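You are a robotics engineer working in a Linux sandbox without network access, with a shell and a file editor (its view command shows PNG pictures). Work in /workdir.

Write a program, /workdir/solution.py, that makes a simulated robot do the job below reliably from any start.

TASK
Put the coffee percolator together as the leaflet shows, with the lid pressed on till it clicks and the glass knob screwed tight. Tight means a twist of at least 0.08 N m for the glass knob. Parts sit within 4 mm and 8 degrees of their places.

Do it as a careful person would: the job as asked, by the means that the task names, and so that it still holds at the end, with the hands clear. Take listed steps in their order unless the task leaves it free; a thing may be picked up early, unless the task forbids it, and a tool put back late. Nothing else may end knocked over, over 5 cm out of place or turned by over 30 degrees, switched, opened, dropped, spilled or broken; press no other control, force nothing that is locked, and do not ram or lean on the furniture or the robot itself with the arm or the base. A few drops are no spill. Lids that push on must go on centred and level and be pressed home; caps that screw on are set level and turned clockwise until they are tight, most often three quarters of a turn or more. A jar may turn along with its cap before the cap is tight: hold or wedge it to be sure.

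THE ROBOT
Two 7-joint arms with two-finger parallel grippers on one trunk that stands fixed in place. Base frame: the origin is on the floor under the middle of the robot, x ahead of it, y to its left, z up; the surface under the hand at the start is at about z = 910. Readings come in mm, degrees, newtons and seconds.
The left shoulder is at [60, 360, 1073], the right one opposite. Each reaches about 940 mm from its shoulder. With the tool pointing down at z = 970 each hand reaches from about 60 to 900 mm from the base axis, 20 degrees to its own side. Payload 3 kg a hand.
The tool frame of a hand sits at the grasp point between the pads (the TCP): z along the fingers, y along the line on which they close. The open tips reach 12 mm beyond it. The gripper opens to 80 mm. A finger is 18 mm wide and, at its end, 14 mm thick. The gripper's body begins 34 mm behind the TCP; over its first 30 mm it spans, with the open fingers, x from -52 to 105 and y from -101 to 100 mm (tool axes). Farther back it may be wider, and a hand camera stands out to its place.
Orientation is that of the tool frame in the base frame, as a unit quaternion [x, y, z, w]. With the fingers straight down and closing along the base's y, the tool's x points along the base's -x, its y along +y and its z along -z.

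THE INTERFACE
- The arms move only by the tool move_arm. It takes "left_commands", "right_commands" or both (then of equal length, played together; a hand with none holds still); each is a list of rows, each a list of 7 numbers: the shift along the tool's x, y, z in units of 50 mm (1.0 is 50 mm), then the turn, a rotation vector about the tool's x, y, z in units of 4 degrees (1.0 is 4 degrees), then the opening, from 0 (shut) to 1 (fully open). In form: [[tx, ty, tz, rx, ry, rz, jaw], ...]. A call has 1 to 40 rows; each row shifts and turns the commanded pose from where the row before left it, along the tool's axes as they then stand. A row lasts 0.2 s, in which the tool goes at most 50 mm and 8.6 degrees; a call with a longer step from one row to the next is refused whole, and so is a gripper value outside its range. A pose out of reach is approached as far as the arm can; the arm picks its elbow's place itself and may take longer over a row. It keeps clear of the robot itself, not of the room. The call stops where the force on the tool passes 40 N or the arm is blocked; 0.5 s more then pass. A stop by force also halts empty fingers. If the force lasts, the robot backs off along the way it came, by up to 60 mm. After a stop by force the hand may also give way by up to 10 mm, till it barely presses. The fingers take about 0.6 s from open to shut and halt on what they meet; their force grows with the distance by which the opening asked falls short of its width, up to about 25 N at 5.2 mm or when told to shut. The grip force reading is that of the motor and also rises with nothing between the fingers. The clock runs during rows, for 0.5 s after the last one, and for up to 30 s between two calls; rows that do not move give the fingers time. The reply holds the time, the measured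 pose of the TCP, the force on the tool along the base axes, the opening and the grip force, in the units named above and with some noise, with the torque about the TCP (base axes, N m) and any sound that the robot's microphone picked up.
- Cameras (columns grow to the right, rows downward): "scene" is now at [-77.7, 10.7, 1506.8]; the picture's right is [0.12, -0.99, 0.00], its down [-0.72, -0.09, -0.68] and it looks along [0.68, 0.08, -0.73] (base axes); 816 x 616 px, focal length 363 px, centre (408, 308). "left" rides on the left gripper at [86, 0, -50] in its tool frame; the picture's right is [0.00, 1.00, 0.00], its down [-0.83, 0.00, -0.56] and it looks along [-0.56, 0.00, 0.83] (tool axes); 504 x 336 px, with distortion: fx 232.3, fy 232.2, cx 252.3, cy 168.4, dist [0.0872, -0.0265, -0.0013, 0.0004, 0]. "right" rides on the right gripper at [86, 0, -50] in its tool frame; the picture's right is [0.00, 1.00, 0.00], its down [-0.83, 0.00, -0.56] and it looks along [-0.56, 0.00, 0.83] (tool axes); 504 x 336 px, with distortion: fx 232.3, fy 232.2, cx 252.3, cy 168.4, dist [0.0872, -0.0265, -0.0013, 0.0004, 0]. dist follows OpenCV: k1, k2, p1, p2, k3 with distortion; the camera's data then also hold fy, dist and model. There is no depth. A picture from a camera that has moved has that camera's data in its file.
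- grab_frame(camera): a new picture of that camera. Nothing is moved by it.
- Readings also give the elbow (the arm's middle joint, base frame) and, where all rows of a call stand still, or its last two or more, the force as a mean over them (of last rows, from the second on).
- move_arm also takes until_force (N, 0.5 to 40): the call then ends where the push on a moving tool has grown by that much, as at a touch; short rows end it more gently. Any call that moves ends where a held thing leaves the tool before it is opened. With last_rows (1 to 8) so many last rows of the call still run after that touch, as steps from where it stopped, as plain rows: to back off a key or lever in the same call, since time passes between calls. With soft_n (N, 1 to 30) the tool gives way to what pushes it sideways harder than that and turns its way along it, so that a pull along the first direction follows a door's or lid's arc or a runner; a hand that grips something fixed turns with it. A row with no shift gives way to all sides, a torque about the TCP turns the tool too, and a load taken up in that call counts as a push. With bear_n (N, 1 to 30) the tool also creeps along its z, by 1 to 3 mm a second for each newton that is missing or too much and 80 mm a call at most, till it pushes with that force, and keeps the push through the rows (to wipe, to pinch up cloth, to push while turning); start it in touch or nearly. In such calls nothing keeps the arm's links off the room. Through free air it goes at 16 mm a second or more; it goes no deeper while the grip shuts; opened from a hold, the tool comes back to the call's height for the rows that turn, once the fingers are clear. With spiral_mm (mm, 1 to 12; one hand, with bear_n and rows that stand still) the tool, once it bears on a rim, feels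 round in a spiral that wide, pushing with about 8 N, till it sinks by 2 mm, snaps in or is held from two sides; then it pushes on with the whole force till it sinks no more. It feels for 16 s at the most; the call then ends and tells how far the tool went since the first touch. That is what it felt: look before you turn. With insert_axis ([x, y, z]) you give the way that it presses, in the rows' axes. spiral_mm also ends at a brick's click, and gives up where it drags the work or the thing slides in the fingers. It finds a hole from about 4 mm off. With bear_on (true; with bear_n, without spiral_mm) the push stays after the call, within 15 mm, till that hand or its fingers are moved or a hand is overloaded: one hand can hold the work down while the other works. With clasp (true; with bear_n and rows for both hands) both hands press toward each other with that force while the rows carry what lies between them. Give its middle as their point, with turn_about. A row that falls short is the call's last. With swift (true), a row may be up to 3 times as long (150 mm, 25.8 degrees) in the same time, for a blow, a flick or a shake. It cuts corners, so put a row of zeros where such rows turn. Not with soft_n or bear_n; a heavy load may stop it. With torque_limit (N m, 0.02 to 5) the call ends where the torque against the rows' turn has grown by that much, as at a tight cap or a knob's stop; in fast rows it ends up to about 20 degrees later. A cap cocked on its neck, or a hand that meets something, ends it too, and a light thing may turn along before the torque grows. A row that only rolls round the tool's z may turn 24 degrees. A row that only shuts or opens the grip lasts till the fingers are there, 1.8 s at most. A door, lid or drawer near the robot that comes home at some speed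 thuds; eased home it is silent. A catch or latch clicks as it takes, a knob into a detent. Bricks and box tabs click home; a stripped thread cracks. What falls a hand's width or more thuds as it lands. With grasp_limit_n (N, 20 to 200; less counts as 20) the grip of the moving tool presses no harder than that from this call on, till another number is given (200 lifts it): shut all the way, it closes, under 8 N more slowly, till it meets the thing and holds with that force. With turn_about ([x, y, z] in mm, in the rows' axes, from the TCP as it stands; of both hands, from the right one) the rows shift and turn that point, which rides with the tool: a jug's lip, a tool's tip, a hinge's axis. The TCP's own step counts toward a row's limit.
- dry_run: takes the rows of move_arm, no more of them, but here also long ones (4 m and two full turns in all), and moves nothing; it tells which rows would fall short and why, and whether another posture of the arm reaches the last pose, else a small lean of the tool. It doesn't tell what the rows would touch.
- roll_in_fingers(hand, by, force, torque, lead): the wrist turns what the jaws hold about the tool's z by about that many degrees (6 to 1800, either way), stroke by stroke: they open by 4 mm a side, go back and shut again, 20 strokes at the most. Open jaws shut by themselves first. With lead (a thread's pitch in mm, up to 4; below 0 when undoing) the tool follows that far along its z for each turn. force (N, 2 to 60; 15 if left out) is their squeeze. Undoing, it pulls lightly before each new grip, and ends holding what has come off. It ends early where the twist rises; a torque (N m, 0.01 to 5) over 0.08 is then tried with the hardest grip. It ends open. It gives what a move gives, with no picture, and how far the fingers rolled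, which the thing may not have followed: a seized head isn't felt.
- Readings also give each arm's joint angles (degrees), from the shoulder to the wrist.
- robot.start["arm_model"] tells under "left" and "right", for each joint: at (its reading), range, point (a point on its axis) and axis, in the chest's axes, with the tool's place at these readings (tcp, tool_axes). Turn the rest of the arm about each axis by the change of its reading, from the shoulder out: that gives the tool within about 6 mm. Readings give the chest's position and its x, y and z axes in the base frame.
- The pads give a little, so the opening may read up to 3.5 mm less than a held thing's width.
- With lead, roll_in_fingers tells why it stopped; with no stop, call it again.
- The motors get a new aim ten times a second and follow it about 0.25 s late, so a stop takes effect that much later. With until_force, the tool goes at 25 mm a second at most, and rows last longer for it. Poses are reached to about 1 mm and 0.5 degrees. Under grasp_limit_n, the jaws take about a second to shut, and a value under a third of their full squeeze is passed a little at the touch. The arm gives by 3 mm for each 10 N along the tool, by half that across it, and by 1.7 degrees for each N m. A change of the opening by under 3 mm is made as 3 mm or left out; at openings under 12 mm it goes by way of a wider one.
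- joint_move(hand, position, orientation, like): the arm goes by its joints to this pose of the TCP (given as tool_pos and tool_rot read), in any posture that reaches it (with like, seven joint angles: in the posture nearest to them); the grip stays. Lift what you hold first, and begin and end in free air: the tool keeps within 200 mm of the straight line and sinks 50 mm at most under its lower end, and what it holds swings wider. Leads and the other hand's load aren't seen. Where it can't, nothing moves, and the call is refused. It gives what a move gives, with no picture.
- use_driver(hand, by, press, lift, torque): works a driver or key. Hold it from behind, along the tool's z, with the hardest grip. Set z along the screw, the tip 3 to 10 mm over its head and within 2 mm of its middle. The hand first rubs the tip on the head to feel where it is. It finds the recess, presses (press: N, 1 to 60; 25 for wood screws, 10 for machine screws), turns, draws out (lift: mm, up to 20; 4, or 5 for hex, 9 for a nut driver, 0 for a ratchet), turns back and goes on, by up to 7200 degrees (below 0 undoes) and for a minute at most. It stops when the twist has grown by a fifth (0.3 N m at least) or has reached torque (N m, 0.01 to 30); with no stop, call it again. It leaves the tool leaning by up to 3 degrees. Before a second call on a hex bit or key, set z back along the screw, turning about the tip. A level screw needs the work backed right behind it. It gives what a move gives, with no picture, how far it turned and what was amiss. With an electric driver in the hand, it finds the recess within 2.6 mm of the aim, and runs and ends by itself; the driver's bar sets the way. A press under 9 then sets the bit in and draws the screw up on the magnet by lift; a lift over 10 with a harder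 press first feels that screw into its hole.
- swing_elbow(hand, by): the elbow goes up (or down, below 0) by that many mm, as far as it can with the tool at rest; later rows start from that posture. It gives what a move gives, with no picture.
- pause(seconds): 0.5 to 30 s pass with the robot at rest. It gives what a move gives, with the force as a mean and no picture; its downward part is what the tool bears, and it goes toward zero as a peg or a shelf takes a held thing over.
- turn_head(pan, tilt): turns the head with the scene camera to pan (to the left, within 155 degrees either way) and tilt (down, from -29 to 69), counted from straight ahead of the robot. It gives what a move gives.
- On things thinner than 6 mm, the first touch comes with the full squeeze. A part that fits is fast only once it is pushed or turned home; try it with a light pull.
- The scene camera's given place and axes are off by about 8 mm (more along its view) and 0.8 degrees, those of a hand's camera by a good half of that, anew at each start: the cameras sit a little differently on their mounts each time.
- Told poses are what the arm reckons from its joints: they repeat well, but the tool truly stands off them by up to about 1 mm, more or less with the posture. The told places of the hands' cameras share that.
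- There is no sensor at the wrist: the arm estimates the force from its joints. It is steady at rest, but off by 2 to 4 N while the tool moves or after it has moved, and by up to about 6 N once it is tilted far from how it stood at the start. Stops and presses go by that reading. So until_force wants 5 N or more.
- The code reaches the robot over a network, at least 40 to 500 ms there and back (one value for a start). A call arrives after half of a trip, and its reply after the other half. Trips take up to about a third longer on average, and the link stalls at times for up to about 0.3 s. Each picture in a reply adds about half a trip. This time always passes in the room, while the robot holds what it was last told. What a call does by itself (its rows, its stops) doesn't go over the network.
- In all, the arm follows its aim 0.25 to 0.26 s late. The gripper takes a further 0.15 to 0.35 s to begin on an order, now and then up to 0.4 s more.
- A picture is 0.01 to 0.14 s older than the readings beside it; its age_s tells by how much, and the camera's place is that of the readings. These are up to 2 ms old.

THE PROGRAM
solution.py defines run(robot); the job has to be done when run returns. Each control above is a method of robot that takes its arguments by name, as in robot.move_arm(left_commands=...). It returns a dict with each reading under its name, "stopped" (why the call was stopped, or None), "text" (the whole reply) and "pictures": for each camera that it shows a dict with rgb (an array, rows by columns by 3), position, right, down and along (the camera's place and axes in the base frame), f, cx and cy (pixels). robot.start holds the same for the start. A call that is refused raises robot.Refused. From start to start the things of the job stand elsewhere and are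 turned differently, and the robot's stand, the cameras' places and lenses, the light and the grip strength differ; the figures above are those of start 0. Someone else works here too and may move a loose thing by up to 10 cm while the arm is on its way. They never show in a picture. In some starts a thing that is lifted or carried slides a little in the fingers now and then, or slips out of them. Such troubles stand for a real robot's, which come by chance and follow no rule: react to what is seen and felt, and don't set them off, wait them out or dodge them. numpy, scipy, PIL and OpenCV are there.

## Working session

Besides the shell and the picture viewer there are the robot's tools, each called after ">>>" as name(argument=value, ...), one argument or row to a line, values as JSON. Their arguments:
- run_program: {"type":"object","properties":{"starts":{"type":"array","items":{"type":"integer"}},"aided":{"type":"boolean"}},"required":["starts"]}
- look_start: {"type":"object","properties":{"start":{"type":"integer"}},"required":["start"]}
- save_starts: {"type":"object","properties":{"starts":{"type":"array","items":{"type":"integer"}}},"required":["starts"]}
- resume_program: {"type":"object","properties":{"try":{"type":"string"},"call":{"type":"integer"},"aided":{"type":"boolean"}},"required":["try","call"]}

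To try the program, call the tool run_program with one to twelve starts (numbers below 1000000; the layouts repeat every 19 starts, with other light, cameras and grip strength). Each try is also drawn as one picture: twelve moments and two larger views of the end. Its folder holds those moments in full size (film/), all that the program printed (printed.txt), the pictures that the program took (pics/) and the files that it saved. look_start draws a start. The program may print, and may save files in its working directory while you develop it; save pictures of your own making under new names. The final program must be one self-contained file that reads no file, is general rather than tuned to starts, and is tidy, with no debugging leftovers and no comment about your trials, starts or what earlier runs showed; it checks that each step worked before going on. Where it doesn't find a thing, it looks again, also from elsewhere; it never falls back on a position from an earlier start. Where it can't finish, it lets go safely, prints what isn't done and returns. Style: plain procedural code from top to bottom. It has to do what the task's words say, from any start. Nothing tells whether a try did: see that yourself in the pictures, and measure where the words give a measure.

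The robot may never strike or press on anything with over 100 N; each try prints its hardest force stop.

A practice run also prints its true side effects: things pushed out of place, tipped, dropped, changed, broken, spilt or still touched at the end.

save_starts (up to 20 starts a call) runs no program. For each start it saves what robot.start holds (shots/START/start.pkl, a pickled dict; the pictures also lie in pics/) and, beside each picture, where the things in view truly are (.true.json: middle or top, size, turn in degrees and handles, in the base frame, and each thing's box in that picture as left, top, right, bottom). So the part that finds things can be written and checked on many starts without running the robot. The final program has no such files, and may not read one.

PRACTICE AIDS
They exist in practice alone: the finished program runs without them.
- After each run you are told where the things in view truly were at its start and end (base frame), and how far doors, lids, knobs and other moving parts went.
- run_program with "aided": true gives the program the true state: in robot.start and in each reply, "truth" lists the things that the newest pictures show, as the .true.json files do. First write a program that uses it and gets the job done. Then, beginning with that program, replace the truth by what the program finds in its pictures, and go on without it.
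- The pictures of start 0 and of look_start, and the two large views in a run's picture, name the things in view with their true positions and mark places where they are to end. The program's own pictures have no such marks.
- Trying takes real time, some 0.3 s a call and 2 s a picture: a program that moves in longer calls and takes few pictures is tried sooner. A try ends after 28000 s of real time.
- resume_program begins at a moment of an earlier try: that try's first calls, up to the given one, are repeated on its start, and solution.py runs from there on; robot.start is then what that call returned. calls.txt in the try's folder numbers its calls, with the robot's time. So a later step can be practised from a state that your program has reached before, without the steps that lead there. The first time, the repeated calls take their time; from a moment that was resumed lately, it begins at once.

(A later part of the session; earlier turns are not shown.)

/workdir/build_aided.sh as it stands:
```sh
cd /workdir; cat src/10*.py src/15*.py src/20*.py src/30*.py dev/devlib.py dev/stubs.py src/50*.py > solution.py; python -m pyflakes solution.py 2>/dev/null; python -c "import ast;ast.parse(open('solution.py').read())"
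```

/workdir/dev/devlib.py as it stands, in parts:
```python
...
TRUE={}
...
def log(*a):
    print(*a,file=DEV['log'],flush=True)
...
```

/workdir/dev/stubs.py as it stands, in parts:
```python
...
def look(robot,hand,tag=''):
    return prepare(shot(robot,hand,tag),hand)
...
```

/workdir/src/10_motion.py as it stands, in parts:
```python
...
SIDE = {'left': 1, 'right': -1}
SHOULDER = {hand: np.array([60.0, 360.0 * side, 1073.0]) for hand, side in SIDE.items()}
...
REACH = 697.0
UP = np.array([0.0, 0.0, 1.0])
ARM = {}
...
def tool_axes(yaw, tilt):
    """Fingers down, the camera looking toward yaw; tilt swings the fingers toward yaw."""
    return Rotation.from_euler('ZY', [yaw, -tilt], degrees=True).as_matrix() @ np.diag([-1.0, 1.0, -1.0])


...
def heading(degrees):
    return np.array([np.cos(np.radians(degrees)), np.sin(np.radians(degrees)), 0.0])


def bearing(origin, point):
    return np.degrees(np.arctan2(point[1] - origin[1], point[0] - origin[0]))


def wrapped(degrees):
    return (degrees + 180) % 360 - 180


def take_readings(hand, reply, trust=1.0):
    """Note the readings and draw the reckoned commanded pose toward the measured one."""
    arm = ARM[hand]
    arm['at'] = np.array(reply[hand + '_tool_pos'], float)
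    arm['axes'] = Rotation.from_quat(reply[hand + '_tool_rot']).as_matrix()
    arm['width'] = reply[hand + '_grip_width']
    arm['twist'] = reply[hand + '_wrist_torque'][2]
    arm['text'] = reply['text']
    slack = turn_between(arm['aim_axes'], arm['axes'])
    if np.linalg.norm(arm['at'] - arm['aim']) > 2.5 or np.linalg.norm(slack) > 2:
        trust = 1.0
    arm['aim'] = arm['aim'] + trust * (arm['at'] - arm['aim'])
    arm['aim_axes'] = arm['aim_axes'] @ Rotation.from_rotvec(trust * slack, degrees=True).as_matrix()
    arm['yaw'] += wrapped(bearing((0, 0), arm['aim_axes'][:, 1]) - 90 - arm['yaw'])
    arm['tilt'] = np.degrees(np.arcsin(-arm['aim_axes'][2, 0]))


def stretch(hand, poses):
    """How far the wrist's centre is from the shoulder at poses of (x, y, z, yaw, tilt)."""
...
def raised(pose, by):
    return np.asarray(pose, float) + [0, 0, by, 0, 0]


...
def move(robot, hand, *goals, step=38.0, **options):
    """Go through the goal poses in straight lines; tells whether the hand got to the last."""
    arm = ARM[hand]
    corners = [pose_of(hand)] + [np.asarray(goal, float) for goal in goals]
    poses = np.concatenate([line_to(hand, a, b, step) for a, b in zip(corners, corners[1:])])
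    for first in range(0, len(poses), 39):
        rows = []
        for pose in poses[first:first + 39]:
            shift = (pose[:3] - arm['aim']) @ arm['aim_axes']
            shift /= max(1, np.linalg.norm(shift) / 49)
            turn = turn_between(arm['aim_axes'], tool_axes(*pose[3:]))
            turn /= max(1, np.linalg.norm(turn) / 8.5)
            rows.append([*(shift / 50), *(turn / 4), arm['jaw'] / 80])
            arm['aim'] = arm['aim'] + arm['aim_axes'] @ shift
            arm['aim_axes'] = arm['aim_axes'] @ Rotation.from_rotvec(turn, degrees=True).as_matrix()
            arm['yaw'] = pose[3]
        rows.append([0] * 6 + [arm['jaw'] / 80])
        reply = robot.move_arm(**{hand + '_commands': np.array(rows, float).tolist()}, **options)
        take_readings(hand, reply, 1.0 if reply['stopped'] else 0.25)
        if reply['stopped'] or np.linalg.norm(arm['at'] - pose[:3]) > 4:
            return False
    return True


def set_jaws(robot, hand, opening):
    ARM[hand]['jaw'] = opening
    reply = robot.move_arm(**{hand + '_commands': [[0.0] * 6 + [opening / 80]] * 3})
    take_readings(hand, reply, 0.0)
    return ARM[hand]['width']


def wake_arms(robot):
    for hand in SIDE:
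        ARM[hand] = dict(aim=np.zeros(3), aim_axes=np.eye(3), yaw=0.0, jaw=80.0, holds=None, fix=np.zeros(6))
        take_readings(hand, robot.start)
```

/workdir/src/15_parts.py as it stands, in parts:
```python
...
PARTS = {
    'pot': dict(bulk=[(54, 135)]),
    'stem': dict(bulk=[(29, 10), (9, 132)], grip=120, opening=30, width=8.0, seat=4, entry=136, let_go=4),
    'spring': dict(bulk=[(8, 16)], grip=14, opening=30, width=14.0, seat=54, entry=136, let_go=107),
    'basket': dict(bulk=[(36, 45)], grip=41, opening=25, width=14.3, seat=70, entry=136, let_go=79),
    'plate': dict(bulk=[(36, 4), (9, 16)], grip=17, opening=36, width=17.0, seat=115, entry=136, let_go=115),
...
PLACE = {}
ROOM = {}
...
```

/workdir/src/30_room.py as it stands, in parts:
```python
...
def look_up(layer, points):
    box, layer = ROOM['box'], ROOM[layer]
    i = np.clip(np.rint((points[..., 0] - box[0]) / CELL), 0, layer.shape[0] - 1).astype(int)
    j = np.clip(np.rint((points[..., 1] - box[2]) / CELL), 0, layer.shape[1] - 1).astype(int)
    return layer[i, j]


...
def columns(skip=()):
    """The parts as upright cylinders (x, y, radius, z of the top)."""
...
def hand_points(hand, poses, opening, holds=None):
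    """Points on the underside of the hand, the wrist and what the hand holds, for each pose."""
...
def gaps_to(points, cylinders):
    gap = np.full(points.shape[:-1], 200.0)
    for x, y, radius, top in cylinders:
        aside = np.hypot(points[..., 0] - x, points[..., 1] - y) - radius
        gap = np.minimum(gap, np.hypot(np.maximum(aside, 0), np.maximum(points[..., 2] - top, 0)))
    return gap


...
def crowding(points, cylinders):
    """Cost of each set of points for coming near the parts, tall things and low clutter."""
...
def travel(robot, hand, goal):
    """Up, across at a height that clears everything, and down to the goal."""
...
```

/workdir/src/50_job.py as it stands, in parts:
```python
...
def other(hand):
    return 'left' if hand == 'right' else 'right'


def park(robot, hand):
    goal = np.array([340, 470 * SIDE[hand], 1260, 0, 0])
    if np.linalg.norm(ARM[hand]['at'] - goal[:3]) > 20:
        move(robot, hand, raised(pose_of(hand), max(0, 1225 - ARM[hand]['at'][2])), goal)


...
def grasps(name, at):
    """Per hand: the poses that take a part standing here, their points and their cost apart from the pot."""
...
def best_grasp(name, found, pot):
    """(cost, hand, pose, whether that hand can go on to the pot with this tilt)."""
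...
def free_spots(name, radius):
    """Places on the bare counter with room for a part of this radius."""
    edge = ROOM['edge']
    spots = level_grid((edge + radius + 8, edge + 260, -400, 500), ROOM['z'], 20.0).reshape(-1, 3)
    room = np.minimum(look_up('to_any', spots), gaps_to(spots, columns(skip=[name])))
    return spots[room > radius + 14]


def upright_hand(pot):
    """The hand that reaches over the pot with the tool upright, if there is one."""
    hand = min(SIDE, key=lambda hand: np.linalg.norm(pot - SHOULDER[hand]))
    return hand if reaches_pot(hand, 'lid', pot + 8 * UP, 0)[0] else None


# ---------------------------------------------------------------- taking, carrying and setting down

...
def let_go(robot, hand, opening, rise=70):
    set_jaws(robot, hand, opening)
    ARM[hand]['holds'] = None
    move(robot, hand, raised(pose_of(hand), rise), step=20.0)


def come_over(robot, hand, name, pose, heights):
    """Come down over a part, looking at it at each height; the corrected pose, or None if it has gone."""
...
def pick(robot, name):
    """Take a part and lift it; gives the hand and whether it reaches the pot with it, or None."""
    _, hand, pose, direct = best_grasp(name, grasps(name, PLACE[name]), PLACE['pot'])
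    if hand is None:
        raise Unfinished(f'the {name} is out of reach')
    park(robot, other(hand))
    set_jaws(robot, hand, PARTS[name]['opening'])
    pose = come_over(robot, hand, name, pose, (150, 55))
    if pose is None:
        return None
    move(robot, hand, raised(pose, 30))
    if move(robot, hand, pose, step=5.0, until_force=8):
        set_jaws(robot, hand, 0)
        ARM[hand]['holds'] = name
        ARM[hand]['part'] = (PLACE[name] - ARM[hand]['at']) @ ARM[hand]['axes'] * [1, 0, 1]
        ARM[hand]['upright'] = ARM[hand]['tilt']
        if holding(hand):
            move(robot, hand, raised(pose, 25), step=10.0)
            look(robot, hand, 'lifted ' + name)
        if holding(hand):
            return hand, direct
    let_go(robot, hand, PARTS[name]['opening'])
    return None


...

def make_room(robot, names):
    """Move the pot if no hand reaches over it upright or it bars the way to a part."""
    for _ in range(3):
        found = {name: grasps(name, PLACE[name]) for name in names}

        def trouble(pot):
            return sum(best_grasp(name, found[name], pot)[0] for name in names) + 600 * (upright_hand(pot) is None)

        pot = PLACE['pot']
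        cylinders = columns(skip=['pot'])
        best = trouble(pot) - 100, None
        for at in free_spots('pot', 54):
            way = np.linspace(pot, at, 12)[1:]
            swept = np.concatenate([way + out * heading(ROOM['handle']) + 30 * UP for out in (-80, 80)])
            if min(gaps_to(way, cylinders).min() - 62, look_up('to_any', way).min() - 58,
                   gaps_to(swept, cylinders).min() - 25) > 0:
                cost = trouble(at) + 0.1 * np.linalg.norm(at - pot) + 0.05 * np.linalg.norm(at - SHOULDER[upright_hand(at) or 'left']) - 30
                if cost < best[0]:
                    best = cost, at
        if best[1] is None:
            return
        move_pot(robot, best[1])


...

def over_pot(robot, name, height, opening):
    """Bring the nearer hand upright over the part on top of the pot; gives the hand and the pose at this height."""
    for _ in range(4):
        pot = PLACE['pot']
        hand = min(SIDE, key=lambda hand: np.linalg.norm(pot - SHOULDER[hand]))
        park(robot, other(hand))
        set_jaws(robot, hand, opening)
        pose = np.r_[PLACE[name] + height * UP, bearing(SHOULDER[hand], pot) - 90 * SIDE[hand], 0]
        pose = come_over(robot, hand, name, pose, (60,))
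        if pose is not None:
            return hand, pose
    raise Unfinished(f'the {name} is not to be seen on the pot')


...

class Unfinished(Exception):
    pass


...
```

View /workdir/runs/012_start8/film.png

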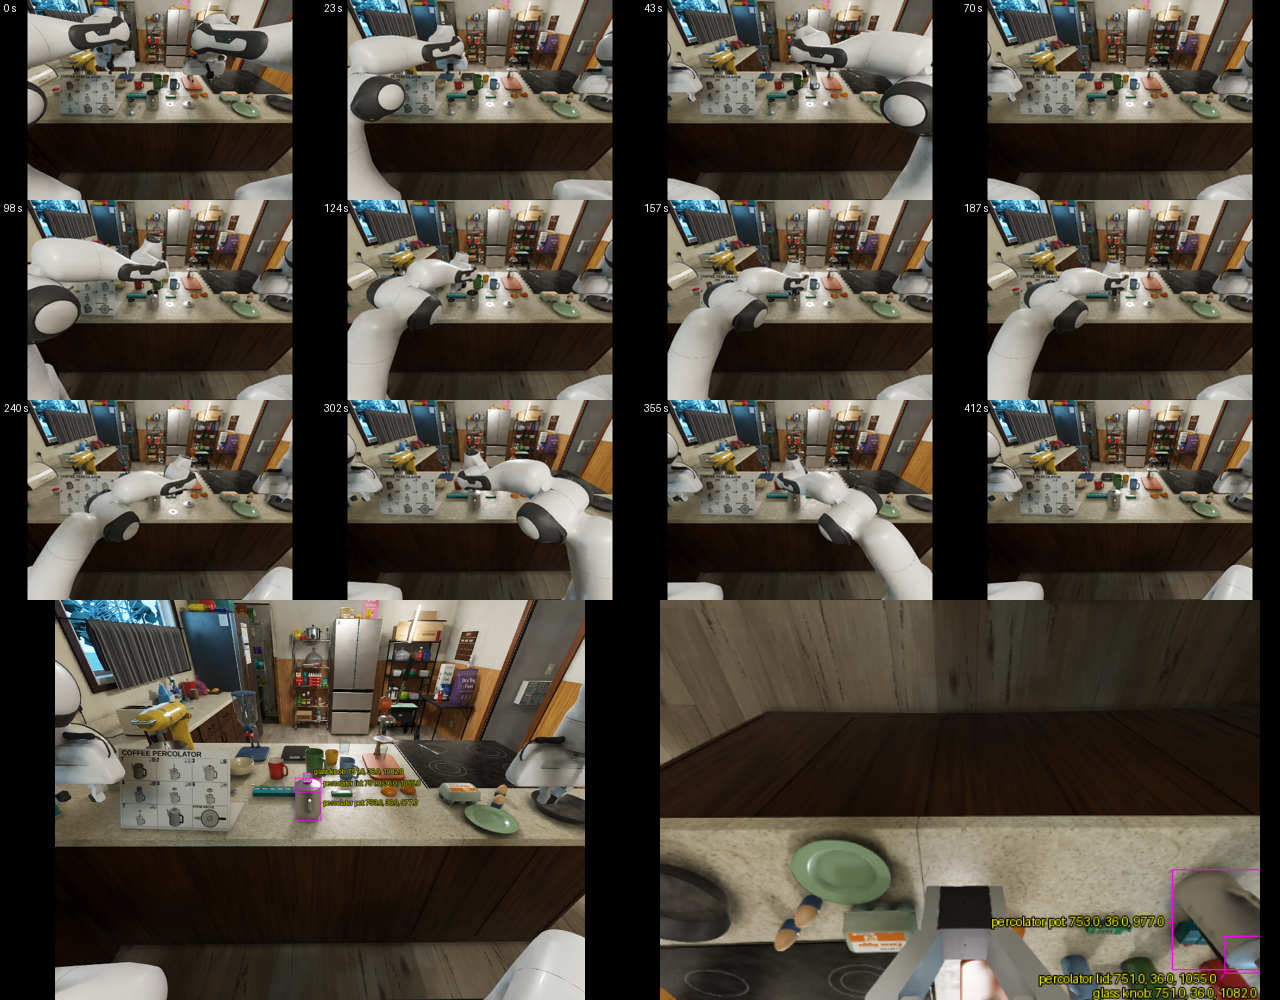

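```bash
cd /workdir && grep -n "truth.* pot" runs/012_start8/log.txt | head; sed -n '/^cal/,$p' runs/012_start8/log.txt | head -42 | cut -c1-170; sed -n '/176 roll/,$p' runs/012_start3/log.txt | grep -v truth | cut -c1-120; grep -B12 "depth lid\|depth plate" runs/012_start3/log.txt | cut -c1-150
```

```text
1:   truth  pot [754.0, 47.0, 977.0, 0, 6.0] [910.0, 1045.0]
76:   truth 060_l pot [756.0, 45.0, 977.0, 0, 6.0] [910.0, 1045.0]
85:   truth 067_l pot [756.0, 40.0, 977.0, 0, 6.0] [910.0, 1045.0]
94:   truth 074_l pot [755.0, 35.0, 977.0, 0, 6.0] [910.0, 1045.0]
253:   truth 188_r pot [755.0, 35.0, 978.0, 0, 6.0] [910.0, 1045.0]
263:   truth 192_r pot [755.0, 35.0, 977.0, 0, 6.0] [910.0, 1045.0]
277:   truth 205_l pot [753.0, 36.0, 977.0, 0, 6.0] [910.0, 1045.0]
cal 592.0 909.5980214190446 0.21888684867178654 13527 [ 0.91  4.23  1.42 -0.75  0.21  0.38] [-1.39  0.19 -1.64 -0.31  0.07  0.31]
35 move l [340.1, 469.7, 1260.4] y0 t0.1 r0.0 F [-1.4, 0.2, -0.7] Tz 0.31 w 29.6 t 79.3  
36 move l [657.9, 220.8, 1181.6] y-163 t-24.1 r0.2 F [-1.8, -0.7, 1.3] Tz 0.26 w 29.6 t 86.1  
37 shot 037_l spot stem
38 move l [657.4, 220.7, 1086.2] y-163 t-24.0 r0.1 F [-0.9, 0.2, 0.6] Tz 0.04 w 29.6 t 88.3  
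39 shot 039_l spot stem
40 move l [657.4, 220.9, 1061.8] y-163 t-23.8 r-0.0 F [0.6, 0.0, 1.0] Tz 0.29 w 29.6 t 89.6  
41 move l [657.7, 220.8, 1032.4] y-163 t-23.8 r0.1 F [-0.5, -0.2, 0.1] Tz 0.32 w 29.6 t 91.7 {'until_force': 8} 
42 move l [657.9, 220.7, 1031.1] y-163 t-23.8 r-0.0 F [-0.7, 0.2, 0.9] Tz 0.27 w 7.8 t 93.4  
43 move l [657.8, 220.9, 1057.2] y-163 t-23.8 r-0.0 F [-0.9, -0.6, -1.1] Tz 0.03 w 7.8 t 94.9  
44 shot 044_l lifted stem
   truth 044_l stem [658.0, 221.0, 1002.0, 0, 75.0] [936.0, 1068.0]
45 move l [650.5, 36.0, 1191.0] y-174 t-23.8 r-0.1 F [-1.5, 0.0, -1.1] Tz 0.15 w 7.8 t 98.0  
46 shot 046_l line stem
   truth 046_l stem [651.0, 37.0, 1136.0, 0, 64.0] [1070.0, 1202.0]
inhand stem [-48.9  -0.  111.2] [-48.3  -0.7 110.9] tilt 0
47 move l [752.0, 46.2, 1174.2] y-174 t-23.9 r-0.1 F [-0.8, 1.5, -0.5] Tz 0.07 w 7.8 t 100.7  
48 shot 048_l over stem
   truth 048_l stem [753.0, 46.0, 1119.0, 0, 63.0] [1053.0, 1185.0]
49 move l [752.8, 46.5, 1076.6] y-174 t-23.8 r-0.1 F [-1.6, 0.1, 0.7] Tz 0.12 w 7.8 t 109.7 {'until_force': 6} 
50 move l [752.7, 46.4, 1035.1] y-174 t-23.9 r-0.1 F [-1.2, -0.3, 1.8] Tz 0.57 w 7.8 t 114.0 {'until_force': 6} 
depth stem 0.0
51 shot 051_l in stem
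   truth 051_l stem [753.0, 47.0, 980.0, 0, 62.0] [914.0, 1046.0]
52 move l [752.6, 46.4, 1034.0] y-174 t-24.0 r0.0 F [-1.6, -0.2, 0.6] Tz 0.38 w 30.0 t 115.9  
53 move l [752.9, 46.5, 1079.6] y-174 t-24.0 r0.0 F [-0.3, 1.5, -0.9] Tz -0.09 w 30.0 t 117.4  
54 move l [688.9, 41.3, 1130.2] y-174 t-24.0 r0.0 F [-1.1, 0.1, 0.1] Tz 0.24 w 30.0 t 118.9  
55 shot 055_l placed stem
56 move l [689.0, 41.2, 1130.2] y-174 t-23.9 r-0.1 F [-1.3, 0.4, 0.0] Tz 0.26 w 30.0 t 120.5  
57 move l [732.6, 154.4, 1075.2] y-107 t-12.0 r-0.3 F [-0.9, -0.8, -1.7] Tz 0.0 w 30.0 t 124.2  
58 shot 058_l spot spring
59 move l [732.0, 154.5, 980.2] y-107 t-12.0 r-0.1 F [-0.6, 0.3, 0.9] Tz 0.12 w 30.0 t 126.5  
60 shot 060_l spot spring
   truth 060_l pot [756.0, 45.0, 977.0, 0, 6.0] [910.0, 1045.0]
   truth 060_l stem [754.0, 45.0, 980.0, 0, 62.0] [914.0, 1046.0]
61 move l [732.2, 154.8, 955.7] y-107 t-12.0 r-0.1 F [-1.5, -1.7, -1.0] Tz 0.28 w 30.0 t 127.8  
62 move l [732.1, 154.9, 943.3] y-107 t-11.5 r0.4 F [-2.1, 0.3, -1.6] Tz 0.16 w 30.0 t 129.5 {'until_force': 8} ["stopped in row 5 (left hand): the force on the tool chan
63 move l [732.5, 154.1, 944.1] y-107 t-11.8 r0.5 F [-1.9, 1.4, -0.2] Tz 0.16 w 30.0 t 130.8  
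64 move l [732.5, 153.3, 1014.1] y-107 t-12.1 r-0.3 F [0.4, -0.7, -1.2] Tz 0.07 w 30.0 t 132.5  
65 move l [732.5, 153.2, 1013.8] y-107 t-12.1 r-0.3 F [0.4, -0.7, -1.3] Tz 0.08 w 30.0 t 133.8  
66 move l [732.4, 152.7, 1075.3] y-107 t-12.5 r-0.2 F [-0.3, 0.4, -0.8] Tz 0.29 w 30.0 t 135.4  
67 shot 067_l spot spring
176 roll r [634.6, -0.9, 1083.3] y-58 t0.2 r-0.1 F [0.9, 0.1, 1.3] Tz 0.16 w 51.2 t 360.8 {'hand': 'right', 'by': 360, '
177 shot 177_r rolled
178 roll r [635.1, -2.8, 1082.9] y30 t-0.0 r-0.1 F [0.4, 0.4, 1.8] Tz 0.05 w 51.2 t 386.1 {'hand': 'right', 'by': 360, '
179 shot 179_r rolled
180 move l [424.8, 130.4, 1064.2] y-32 t50.0 r-0.1 F [-0.5, 1.2, -1.1] Tz -0.1 w 0.0 t 388.4  
181 move r [635.3, -2.5, 1082.9] y30 t-0.0 r-0.1 F [1.6, 2.0, 1.2] Tz 0.02 w 54.2 t 389.6  
182 move r [634.7, -2.7, 1153.0] y30 t-0.0 r-0.1 F [1.0, -0.2, 1.2] Tz 0.13 w 54.2 t 391.3  
183 shot 183_r screwed
184 move l [340.4, 470.9, 1259.8] y-0 t-0.2 r0.1 F [1.2, 0.6, 0.1] Tz 0.0 w 0.0 t 395.4  
185 move r [484.8, -242.6, 1243.7] y-169 t0.1 r-0.0 F [1.7, 1.2, 0.3] Tz -0.02 w 54.2 t 403.6  ['right hand out of reach
186 shot 186_l end
187 shot 187_s end
106 move r [489.1, -53.0, 927.4] y21 t0.3 r-0.3 F [0.7, -0.4, 2.9] Tz 0.23 w 16.4 t 222.5  
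107 move r [488.5, -53.4, 951.9] y21 t0.3 r-0.2 F [-0.1, 0.8, -0.9] Tz 0.16 w 16.4 t 223.9  
108 shot 108_r lifted plate
   truth 108_r plate [489.0, -54.0, 942.0, 0, -11.0] [934.0, 950.0]
109 move r [580.4, -4.9, 1135.0] y-178 t-0.2 r-0.2 F [0.5, 0.1, 2.2] Tz 0.13 w 16.0 t 232.2  
110 shot 110_r line plate
   truth 110_r plate [581.0, -5.0, 1126.0, 1, 161.0] [1117.0, 1135.0]
inhand plate [ 0.2  0.  17.9] [ 0.5  0.2 17. ] tilt 1
111 move r [634.3, -3.0, 1072.2] y-178 t-0.2 r-0.2 F [0.2, 0.8, 3.7] Tz 0.02 w 16.0 t 234.4  
112 shot 112_r over plate
   truth 112_r plate [635.0, -3.0, 1063.0, 1, 161.0] [1054.0, 1071.0]
113 move r [634.4, -2.6, 1045.8] y-178 t-0.2 r0.1 F [1.3, 1.1, 4.0] Tz 0.21 w 16.0 t 238.2 {'until_force': 6} ["stopped in row 14 (right hand): the fo
depth plate 3.4
--
126 move r [614.4, -226.9, 941.3] y74 t0.1 r-0.1 F [-0.5, 2.0, 4.9] Tz 0.0 w 32.2 t 257.6  
127 move r [614.7, -227.0, 965.1] y74 t0.1 r-0.1 F [0.0, 1.8, 0.4] Tz 0.09 w 32.2 t 259.1  
128 shot 128_r lifted lid
   truth 128_r lid [615.0, -227.0, 949.0, 0, 91.0] [934.0, 965.0]
129 move r [580.8, -4.8, 1134.9] y-178 t0.3 r-0.1 F [0.7, -0.6, 3.2] Tz 0.28 w 32.2 t 265.8  
130 shot 130_r line lid
   truth 130_r lid [581.0, -5.0, 1119.0, 0, -161.0] [1104.0, 1135.0]
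inhand lid [-0.  -0.  31.8] [ 0.4  0.3 31.4] tilt 0
131 move r [635.1, -2.9, 1084.8] y-178 t-0.0 r-0.1 F [0.8, 1.5, 2.2] Tz 0.12 w 32.2 t 268.0  
132 shot 132_r over lid
   truth 132_r lid [635.0, -3.0, 1069.0, 0, -161.0] [1053.0, 1085.0]
133 move r [634.6, -2.7, 1075.8] y-178 t-0.0 r-0.1 F [1.1, 1.4, 2.5] Tz 0.15 w 32.2 t 270.4 {'until_force': 6} ["stopped in row 7 (right hand): the fo
depth lid 5.5
```

```bash
cd /workdir && python - <<'E'
s=open('src/10_motion.py').read()
s=s.replace("""    arm['yaw'] += wrapped(bearing((0, 0), arm['aim_axes'][:, 1]) - 90 - arm['yaw'])
""","""    middle = bearing(SHOULDER[hand], arm['at']) - 45 * SIDE[hand]
    arm['yaw'] = middle + wrapped(bearing((0, 0), arm['aim_axes'][:, 1]) - 90 - middle)
""").replace("            arm['yaw'] = pose[3]\n","").replace("yaw=0.0, jaw","jaw")
open('src/10_motion.py','w').write(s)
s=open('src/50_job.py').read()
a=s.index("        cylinders = columns(skip=['pot'])\n        best = trouble"); b=s.index("        if best[1] is None:\n            return\n")
s=s[:a]+'''        best = trouble(pot) - 100, None
        for at in free_spots('pot', 54):
            if way_is_free(pot, at):
                cost = trouble(at) + 0.1 * np.linalg.norm(at - pot)
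                if cost < best[0]:
                    best = cost, at
        log('room', round(trouble(pot)), best)
'''+s[b:]
s=s.replace('''def make_room(''','''def way_is_free(start, end):
    """Whether the pot, its handle and its spout pass everything on the straight way."""
    way = np.linspace(start, end, 12)
    cylinders = columns(skip=['pot'])
    gaps = [gaps_to(way, cylinders) - 54, look_up('to_any', way) - 50, look_up('to_tall', way) - 110]
    gaps += [gaps_to(way + out * heading(ROOM['handle']) + 35 * UP, cylinders) - 20 for out in (-80, 80)]
    return all(gap.min() >= min(gap[0] - 3, 8) for gap in gaps)


def make_room(''')
s=s.replace("+ 600 * (upright_hand(pot) is None)","+ overreach(pot)")
a=s.index("def upright_hand"); b=s.index("# ---------------------------------------------------------------- taking, carrying")
s=s[:a]+'''def nearer_hand(point):
    return min(SIDE, key=lambda hand: np.linalg.norm(point - SHOULDER[hand]))


def overreach(pot):
    """Cost of a place of the pot for the hand that has to work upright on top of it."""
    excess = stretch(nearer_hand(pot), [*(pot + 200 * UP), 0, 0]) - REACH
    return 600 * (excess > 0) + max(excess + 30, 0)


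'''+s[b:]
s=s.replace("""    _, hand, pose, direct = best_grasp(name, grasps(name, PLACE[name]), PLACE['pot'])
    if hand is None:
        raise Unfinished(f'the {name} is out of reach')
""","""    cost, hand, pose, direct = best_grasp(name, grasps(name, PLACE[name]), PLACE['pot'])
    log('grasp', name, round(cost), hand, pose, direct)
    if cost > 300:
        raise Unfinished(f'no hand gets at the {name}')
""")
a=s.index("def over_pot"); b=s.index("class Unfinished")
s=s[:a]+'''def upright_over(robot, name, height, opening):
    """Bring the nearer hand upright over the part on top of the pot; the pose at this height, or None."""
    hand = nearer_hand(PLACE['pot'])
    set_jaws(robot, hand, opening)
    pose = np.r_[PLACE[name] + height * UP, bearing(SHOULDER[hand], PLACE['pot']) - 90 * SIDE[hand], 0]
    return hand, come_over(robot, hand, name, pose, (55,))


def press_lid(robot):
    for _ in range(4):
        park(robot, other(nearer_hand(PLACE['pot'])))
        hand, pose = upright_over(robot, 'lid', 31 + 12, 17)
        if pose is None:
            continue
        move(robot, hand, raised(pose, 12))
        move(robot, hand, raised(pose, -5), step=1.5, until_force=6)
        heard = ARM[hand]['text']
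        for force in (15, 30):
            if 'snap' not in heard:
                reply = robot.move_arm(**{hand + '_commands': [[0.0] * 6 + [17 / 80]] * 8}, bear_n=force)
                heard = reply['text']
                take_readings(hand, reply)
        log('lid heard', 'snap' in heard)
        move(robot, hand, raised(pose, 60), step=25.0)
        look(robot, hand, 'pressed lid')
        return


def wedge_pose(hand):
    """Shut fingertips beside the pot's wall, where the handle or the spout will soon run against them."""
    pot = PLACE['pot']
    best = np.inf, None
    for aside in range(-10, 75, 5):
        angle = bearing(pot, SHOULDER[hand]) - aside * SIDE[hand]
        pose = np.r_[pot + 74 * heading(angle) + 85 * UP, wrapped(angle + 180), 50]
        spin = (ROOM['handle'] - angle) % 180
        cost = crowding(hand_points(hand, [pose, drawn_back(pose, 110)], 0), columns(skip=PARTS)).max()
        cost += 0.1 * spin + 0.1 * abs(aside - 25) + 1000 * (not 28 < spin < 150 or stretch(hand, pose) > REACH)
        if cost < best[0]:
            best = cost, pose
    return best[1]


def drawn_back(pose, by):
    return pose - np.r_[by * tool_axes(*pose[3:])[:, 2], 0, 0]


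def screw_knob(robot):
    for _ in range(4):
        helper = other(nearer_hand(PLACE['pot']))
        park(robot, other(helper))
        set_jaws(robot, helper, 0)
        travel(robot, helper, drawn_back(wedge_pose(helper), 110))
        hand, pose = upright_over(robot, 'knob', 21, 54)
        if pose is None:
            continue
        move(robot, hand, raised(pose, 30))
        move(robot, hand, pose, step=5.0, until_force=8)
        set_jaws(robot, hand, 0)
        wedge = wedge_pose(helper)
        move(robot, helper, drawn_back(wedge, 110), drawn_back(wedge, 30))
        move(robot, helper, wedge, step=5.0, until_force=8)
        for _ in range(4):
            reply = robot.roll_in_fingers(hand=hand, by=360, torque=0.14, lead=3)
            take_readings(hand, reply)
            look(robot, hand, 'rolled')
            if 'stopped' in reply['text']:
                break
        ARM[hand]['jaw'] = 54
        move(robot, helper, drawn_back(wedge, 110))
        let_go(robot, hand, 54, 70)
        look(robot, hand, 'screwed')
        park(robot, hand)
        return


'''+s[b:]
s=s.replace("""    for hand in SIDE:
        park(robot, hand)
    look(robot, 'left', 'end')
    robot.grab_frame(camera='scene')
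    print({k: v for k, v in TRUE.items() if k != 'leaflet'})""","""    for hand in SIDE:
        park(robot, hand)
    log('END', {k: v for k, v in TRUE.items() if k != 'leaflet'})""")
open('src/50_job.py','w').write(s)
E
sh build_aided.sh
cat > tools/sum.sh <<'E'
for d in "$@"; do echo "== $d"; grep -h "^cal\|^depth\|^inhand\|^lid h\|LOST\|roll\|reach\|thud\|^room\|^grasp\|^END\|left the\|slip" /workdir/runs/$d/log.txt | grep -v shot| sed 's/F \[.*\] Tz//' | cut -c1-${W:-170}; done
E
```

```text
(no output)
```

>>> run_program(
  starts=[8,15,14,2,1,16],
  aided=true,
)

```text
start 8: the program ran to its end; ended at 424 s after 197 calls; force stops 0; side effects: none; picture: runs/013_start8/film.png
truly, at the start (base frame, mm): percolator pot middle [754.0, 47.0, 977.0], turned 6.0 degrees; pump stem middle [658.0, 221.0, 976.0], turned 76.0 degrees; basket spring middle [732.0, 154.0, 918.0], turned -173.0 degrees; coffee basket middle [778.0, 229.0, 933.0], turned -81.0 degrees; spreader plate middle [779.0, -101.0, 918.0], turned 15.0 degrees; percolator lid middle [767.0, -266.0, 925.0], turned 62.0 degrees; glass knob middle [658.0, -243.0, 925.0], turned 78.0 degrees; percolator leaflet middle [736.0, 534.0, 1043.0], turned -92.0 degrees
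truly, at the end (base frame, mm): percolator pot middle [675.0, 39.0, 977.0], turned -102.0 degrees; spreader plate middle [676.0, 41.0, 1033.0], turned -37.0 degrees; percolator lid middle [675.0, 42.0, 1055.0], turned 119.0 degrees; glass knob middle [675.0, 42.0, 1078.0], turned 86.0 degrees
truly, parts that move: wednesday lid of the morning pill organizer turns from 0 (shut) to 110 (open) degrees: -0 at the start, -0 to -0 on the way, -0 at the end; thursday lid of the morning pill organizer turns from 0 (shut) to 110 (open) degrees: -0 at the start, -0 to -0 on the way, -0 at the end; tuesday lid of the morning pill organizer turns from 0 (shut) to 110 (open) degrees: -0 at the start, -0 to -0 on the way, -0 at the end; friday lid of the morning pill organizer turns from 0 (shut) to 110 (open) degrees: -0 at the start, -0 to -0 on the way, -0 at the end; monday lid of the morning pill organizer turns from 0 (shut) to 110 (open) degrees: -0 at the start, -0 to -0 on the way, -0 at the end; saturday lid of the morning pill organizer turns from 0 (shut) to 110 (open) degrees: -0 at the start, -0 to -0 on the way, -0 at the end; sunday lid of the morning pill organizer turns from 0 (shut) to 110 (open) degrees: -0 at the start, -0 to -0 on the way, -0 at the end; mixer head turns from 0 (shut) to 50 (open) degrees: -0 at the start, -0 to -0 on the way, -0 at the end

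start 15: the program ran to its end; ended at 132 s after 57 calls; force stops 0; side effects: none; picture: runs/013_start15/film.png
truly, at the start (base frame, mm): percolator pot middle [757.0, 144.0, 977.0], turned -92.0 degrees; pump stem middle [785.0, 308.0, 976.0], turned 115.0 degrees; basket spring middle [899.0, 77.0, 918.0], turned -118.0 degrees; coffee basket middle [803.0, 442.0, 933.0], turned -172.0 degrees; spreader plate middle [753.0, -46.0, 918.0], turned 150.0 degrees; percolator lid middle [724.0, -256.0, 925.0], turned 174.0 degrees; glass knob middle [632.0, 47.0, 925.0], turned 12.0 degrees; tuesday lid of the morning pill organizer middle [895.0, 306.0, 936.0], turned to -0.0 degrees (shut 0.0, open 110.0); monday lid of the morning pill organizer middle [895.0, 342.0, 936.0], turned to -0.0 degrees (shut 0.0, open 110.0); wednesday lid of the morning pill organizer middle [895.0, 270.0, 936.0], turned to -0.0 degrees (shut 0.0, open 110.0); sunday lid of the morning pill organizer middle [895.0, 378.0, 936.0], turned to -0.0 degrees (shut 0.0, open 110.0); thursday lid of the morning pill organizer middle [895.0, 234.0, 936.0], turned to -0.0 degrees (shut 0.0, open 110.0)
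truly, at the end (base frame, mm): percolator pot middle [757.0, 144.0, 977.0], turned -92.0 degrees; pump stem middle [758.0, 145.0, 980.0], turned -111.0 degrees; basket spring middle [899.0, 77.0, 918.0], turned -118.0 degrees; coffee basket middle [803.0, 442.0, 933.0], turned -172.0 degrees; spreader plate middle [753.0, -46.0, 918.0], turned 150.0 degrees; percolator lid middle [724.0, -256.0, 925.0], turned 174.0 degrees; glass knob middle [632.0, 47.0, 925.0], turned 12.0 degrees
truly, parts that move: tuesday lid of the morning pill organizer turns from 0 (shut) to 110 (open) degrees: -0 at the start, -0 to -0 on the way, -0 at the end; monday lid of the morning pill organizer turns from 0 (shut) to 110 (open) degrees: -0 at the start, -0 to -0 on the way, -0 at the end; wednesday lid of the morning pill organizer turns from 0 (shut) to 110 (open) degrees: -0 at the start, -0 to -0 on the way, -0 at the end; sunday lid of the morning pill organizer turns from 0 (shut) to 110 (open) degrees: -0 at the start, -0 to -0 on the way, -0 at the end; thursday lid of the morning pill organizer turns from 0 (shut) to 110 (open) degrees: -0 at the start, -0 to -0 on the way, -0 at the end; saturday lid of the morning pill organizer turns from 0 (shut) to 110 (open) degrees: -0 at the start, -0 to -0 on the way, -0 at the end; friday lid of the morning pill organizer turns from 0 (shut) to 110 (open) degrees: -0 at the start, -0 to -0 on the way, -0 at the end; thermometer button slides from 0 (shut) to 4 (open) mm: -0 at the start, -0 to -0 on the way, -0 at the end
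Not done: no hand gets at the spring

start 14: the program ran to its end; ended at 393 s after 209 calls; force stops 0; side effects: none; picture: runs/013_start14/film.png
truly, at the start (base frame, mm): percolator pot middle [792.0, -80.0, 977.0], turned -95.0 degrees; pump stem middle [677.0, 337.0, 976.0], turned -132.0 degrees; basket spring middle [700.0, 7.0, 918.0], turned 104.0 degrees; coffee basket middle [665.0, 195.0, 933.0], turned 42.0 degrees; spreader plate middle [668.0, -118.0, 918.0], turned -73.0 degrees; percolator lid middle [755.0, -303.0, 925.0], turned -13.0 degrees; glass knob middle [692.0, 104.0, 925.0], turned -175.0 degrees
truly, at the end (base frame, mm): percolator pot middle [794.0, -80.0, 977.0], turned -95.0 degrees; pump stem middle [795.0, -78.0, 980.0], turned -117.0 degrees; coffee basket middle [795.0, -78.0, 1002.0], turned 36.0 degrees; spreader plate middle [795.0, -78.0, 1033.0], turned -64.0 degrees; percolator lid middle [794.0, -77.0, 1055.0], turned 99.0 degrees; glass knob middle [794.0, -77.0, 1082.0], turned -160.0 degrees
truly, parts that move: wednesday lid of the morning pill organizer turns from 0 (shut) to 110 (open) degrees: -0 at the start, -0 to -0 on the way, -0 at the end; thursday lid of the morning pill organizer turns from 0 (shut) to 110 (open) degrees: -0 at the start, -0 to -0 on the way, -0 at the end; tuesday lid of the morning pill organizer turns from 0 (shut) to 110 (open) degrees: -0 at the start, -0 to -0 on the way, -0 at the end; friday lid of the morning pill organizer turns from 0 (shut) to 110 (open) degrees: -0 at the start, -0 to -0 on the way, -0 at the end; monday lid of the morning pill organizer turns from 0 (shut) to 110 (open) degrees: -0 at the start, -0 to -0 on the way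, -0 at the end; saturday lid of the morning pill organizer turns from 0 (shut) to 110 (open) degrees: -0 at the start, -0 to -0 on the way, -0 at the end; sunday lid of the morning pill organizer turns from 0 (shut) to 110 (open) degrees: -0 at the start, -0 to -0 on the way, -0 at the end; mixer head turns from 0 (shut) to 50 (open) degrees: -0 at the start, -0 to -0 on the way, -0 at the end

start 2: the program ran to its end; ended at 452 s after 199 calls; force stops 0; side effects: none; picture: runs/013_start2/film.png
truly, at the start (base frame, mm): percolator pot middle [765.0, 178.0, 977.0], turned -90.0 degrees; pump stem middle [800.0, 462.0, 976.0], turned 83.0 degrees; basket spring middle [687.0, 301.0, 918.0], turned 98.0 degrees; coffee basket middle [685.0, 407.0, 933.0], turned 9.0 degrees; spreader plate middle [709.0, -5.0, 918.0], turned 23.0 degrees; percolator lid middle [744.0, -164.0, 925.0], turned -130.0 degrees; glass knob middle [812.0, 7.0, 925.0], turned -42.0 degrees
truly, at the end (base frame, mm): percolator pot middle [765.0, 178.0, 977.0], turned -103.0 degrees; spreader plate middle [767.0, 179.0, 1033.0], turned 174.0 degrees; percolator lid middle [766.0, 180.0, 1055.0], turned 109.0 degrees; glass knob middle [766.0, 180.0, 1078.0], turned -1.0 degrees
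truly, parts that move: saturday lid of the morning pill organizer turns from 0 (shut) to 110 (open) degrees: -0 at the start, -0 to -0 on the way, -0 at the end; friday lid of the morning pill organizer turns from 0 (shut) to 110 (open) degrees: -0 at the start, -0 to -0 on the way, -0 at the end; thermometer button slides from 0 (shut) to 4 (open) mm: -0 at the start, -0 to -0 on the way, -0 at the end; thursday lid of the morning pill organizer turns from 0 (shut) to 110 (open) degrees: -0 at the start, -0 to -0 on the way, -0 at the end; wednesday lid of the morning pill organizer turns from 0 (shut) to 110 (open) degrees: -0 at the start, -0 to -0 on the way, -0 at the end; sunday lid of the morning pill organizer turns from 0 (shut) to 110 (open) degrees: -0 at the start, -0 to -0 on the way, -0 at the end; monday lid of the morning pill organizer turns from 0 (shut) to 110 (open) degrees: -0 at the start, -0 to -0 on the way, -0 at the end; tuesday lid of the morning pill organizer turns from 0 (shut) to 110 (open) degrees: -0 at the start, -0 to -0 on the way, -0 at the end

start 1: the program ran to its end; ended at 449 s after 189 calls; force stops 0; side effects: none; picture: runs/013_start1/film.png
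truly, at the start (base frame, mm): percolator pot middle [650.0, 43.0, 977.0], turned -17.0 degrees; pump stem middle [721.0, 225.0, 976.0], turned -26.0 degrees; basket spring middle [612.0, 194.0, 918.0], turned 174.0 degrees; coffee basket middle [589.0, 293.0, 933.0], turned 40.0 degrees; spreader plate middle [693.0, -185.0, 918.0], turned -123.0 degrees; percolator lid middle [620.0, -354.0, 925.0], turned -175.0 degrees; glass knob middle [573.0, -150.0, 925.0], turned 159.0 degrees; wednesday lid of the morning pill organizer middle [795.0, 170.0, 936.0], turned to -0.0 degrees (shut 0.0, open 110.0); tuesday lid of the morning pill organizer middle [795.0, 206.0, 936.0], turned to -0.0 degrees (shut 0.0, open 110.0); thursday lid of the morning pill organizer middle [795.0, 134.0, 936.0], turned to -0.0 degrees (shut 0.0, open 110.0); monday lid of the morning pill organizer middle [795.0, 242.0, 936.0], turned to -0.0 degrees (shut 0.0, open 110.0); friday lid of the morning pill organizer middle [795.0, 98.0, 936.0], turned to -0.0 degrees (shut 0.0, open 110.0); sunday lid of the morning pill organizer middle [795.0, 278.0, 936.0], turned to -0.0 degrees (shut 0.0, open 110.0); morning pill organizer middle [800.0, 170.0, 922.0], turned -90.0 degrees; saturday lid of the morning pill organizer middle [795.0, 62.0, 936.0], turned to -0.0 degrees (shut 0.0, open 110.0)
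truly, at the end (base frame, mm): percolator pot middle [648.0, 44.0, 977.0], turned -24.0 degrees; spreader plate middle [646.0, 43.0, 1033.0], turned 22.0 degrees; percolator lid middle [647.0, 44.0, 1055.0], turned -71.0 degrees; glass knob middle [647.0, 44.0, 1078.0], turned -100.0 degrees; percolator leaflet middle [635.0, 616.0, 1043.0], turned -92.0 degrees
truly, parts that move: wednesday lid of the morning pill organizer turns from 0 (shut) to 110 (open) degrees: -0 at the start, -0 to -0 on the way, -0 at the end; tuesday lid of the morning pill organizer turns from 0 (shut) to 110 (open) degrees: -0 at the start, -0 to -0 on the way, -0 at the end; thursday lid of the morning pill organizer turns from 0 (shut) to 110 (open) degrees: -0 at the start, -0 to -0 on the way, -0 at the end; monday lid of the morning pill organizer turns from 0 (shut) to 110 (open) degrees: -0 at the start, -0 to -0 on the way, -0 at the end; friday lid of the morning pill organizer turns from 0 (shut) to 110 (open) degrees: -0 at the start, -0 to -0 on the way, -0 at the end; sunday lid of the morning pill organizer turns from 0 (shut) to 110 (open) degrees: -0 at the start, -0 to -0 on the way, -0 at the end; saturday lid of the morning pill organizer turns from 0 (shut) to 110 (open) degrees: -0 at the start, -0 to -0 on the way, -0 at the end; mixer switch turns from -12 (shut) to 12 (open) degrees: -12 at the start, -12 to -12 on the way, -12 at the end

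start 16: the program ran to its end; ended at 118 s after 56 calls; force stops 0; side effects: none; picture: runs/013_start16/film.png
truly, at the start (base frame, mm): percolator pot middle [715.0, -41.0, 977.0], turned -171.0 degrees; pump stem middle [676.0, 95.0, 976.0], turned 98.0 degrees; basket spring middle [834.0, 70.0, 918.0], turned -128.0 degrees; coffee basket middle [728.0, 225.0, 933.0], turned -169.0 degrees; spreader plate middle [708.0, -201.0, 918.0], turned 172.0 degrees; percolator lid middle [736.0, -380.0, 925.0], turned 86.0 degrees; glass knob middle [738.0, -286.0, 925.0], turned -95.0 degrees
truly, at the end (base frame, mm): percolator pot middle [715.0, -41.0, 977.0], turned -171.0 degrees; pump stem middle [718.0, -41.0, 980.0], turned 133.0 degrees; coffee basket middle [728.0, 225.0, 933.0], turned -169.0 degrees; spreader plate middle [708.0, -201.0, 918.0], turned 172.0 degrees; percolator lid middle [736.0, -380.0, 925.0], turned 86.0 degrees; glass knob middle [738.0, -286.0, 925.0], turned -95.0 degrees
truly, parts that move: tuesday lid of the morning pill organizer turns from 0 (shut) to 110 (open) degrees: -0 at the start, -0 to -0 on the way, -0 at the end; monday lid of the morning pill organizer turns from 0 (shut) to 110 (open) degrees: -0 at the start, -0 to -0 on the way, -0 at the end; wednesday lid of the morning pill organizer turns from 0 (shut) to 110 (open) degrees: -0 at the start, -0 to -0 on the way, -0 at the end; sunday lid of the morning pill organizer turns from 0 (shut) to 110 (open) degrees: -0 at the start, -0 to -0 on the way, -0 at the end; thursday lid of the morning pill organizer turns from 0 (shut) to 110 (open) degrees: -0 at the start, -0 to -0 on the way, -0 at the end; friday lid of the morning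 pill organizer turns from 0 (shut) to 110 (open) degrees: -0 at the start, -0 to -0 on the way, -0 at the end; mixer whisk turns from 0 (shut) to 360 (open) degrees: -0 at the start, -0 to -0 on the way, -0 at the end; mixer head turns from 0 (shut) to 50 (open) degrees: -0 at the start, -0 to -0 on the way, -0 at the end
Not done: no hand gets at the spring
```

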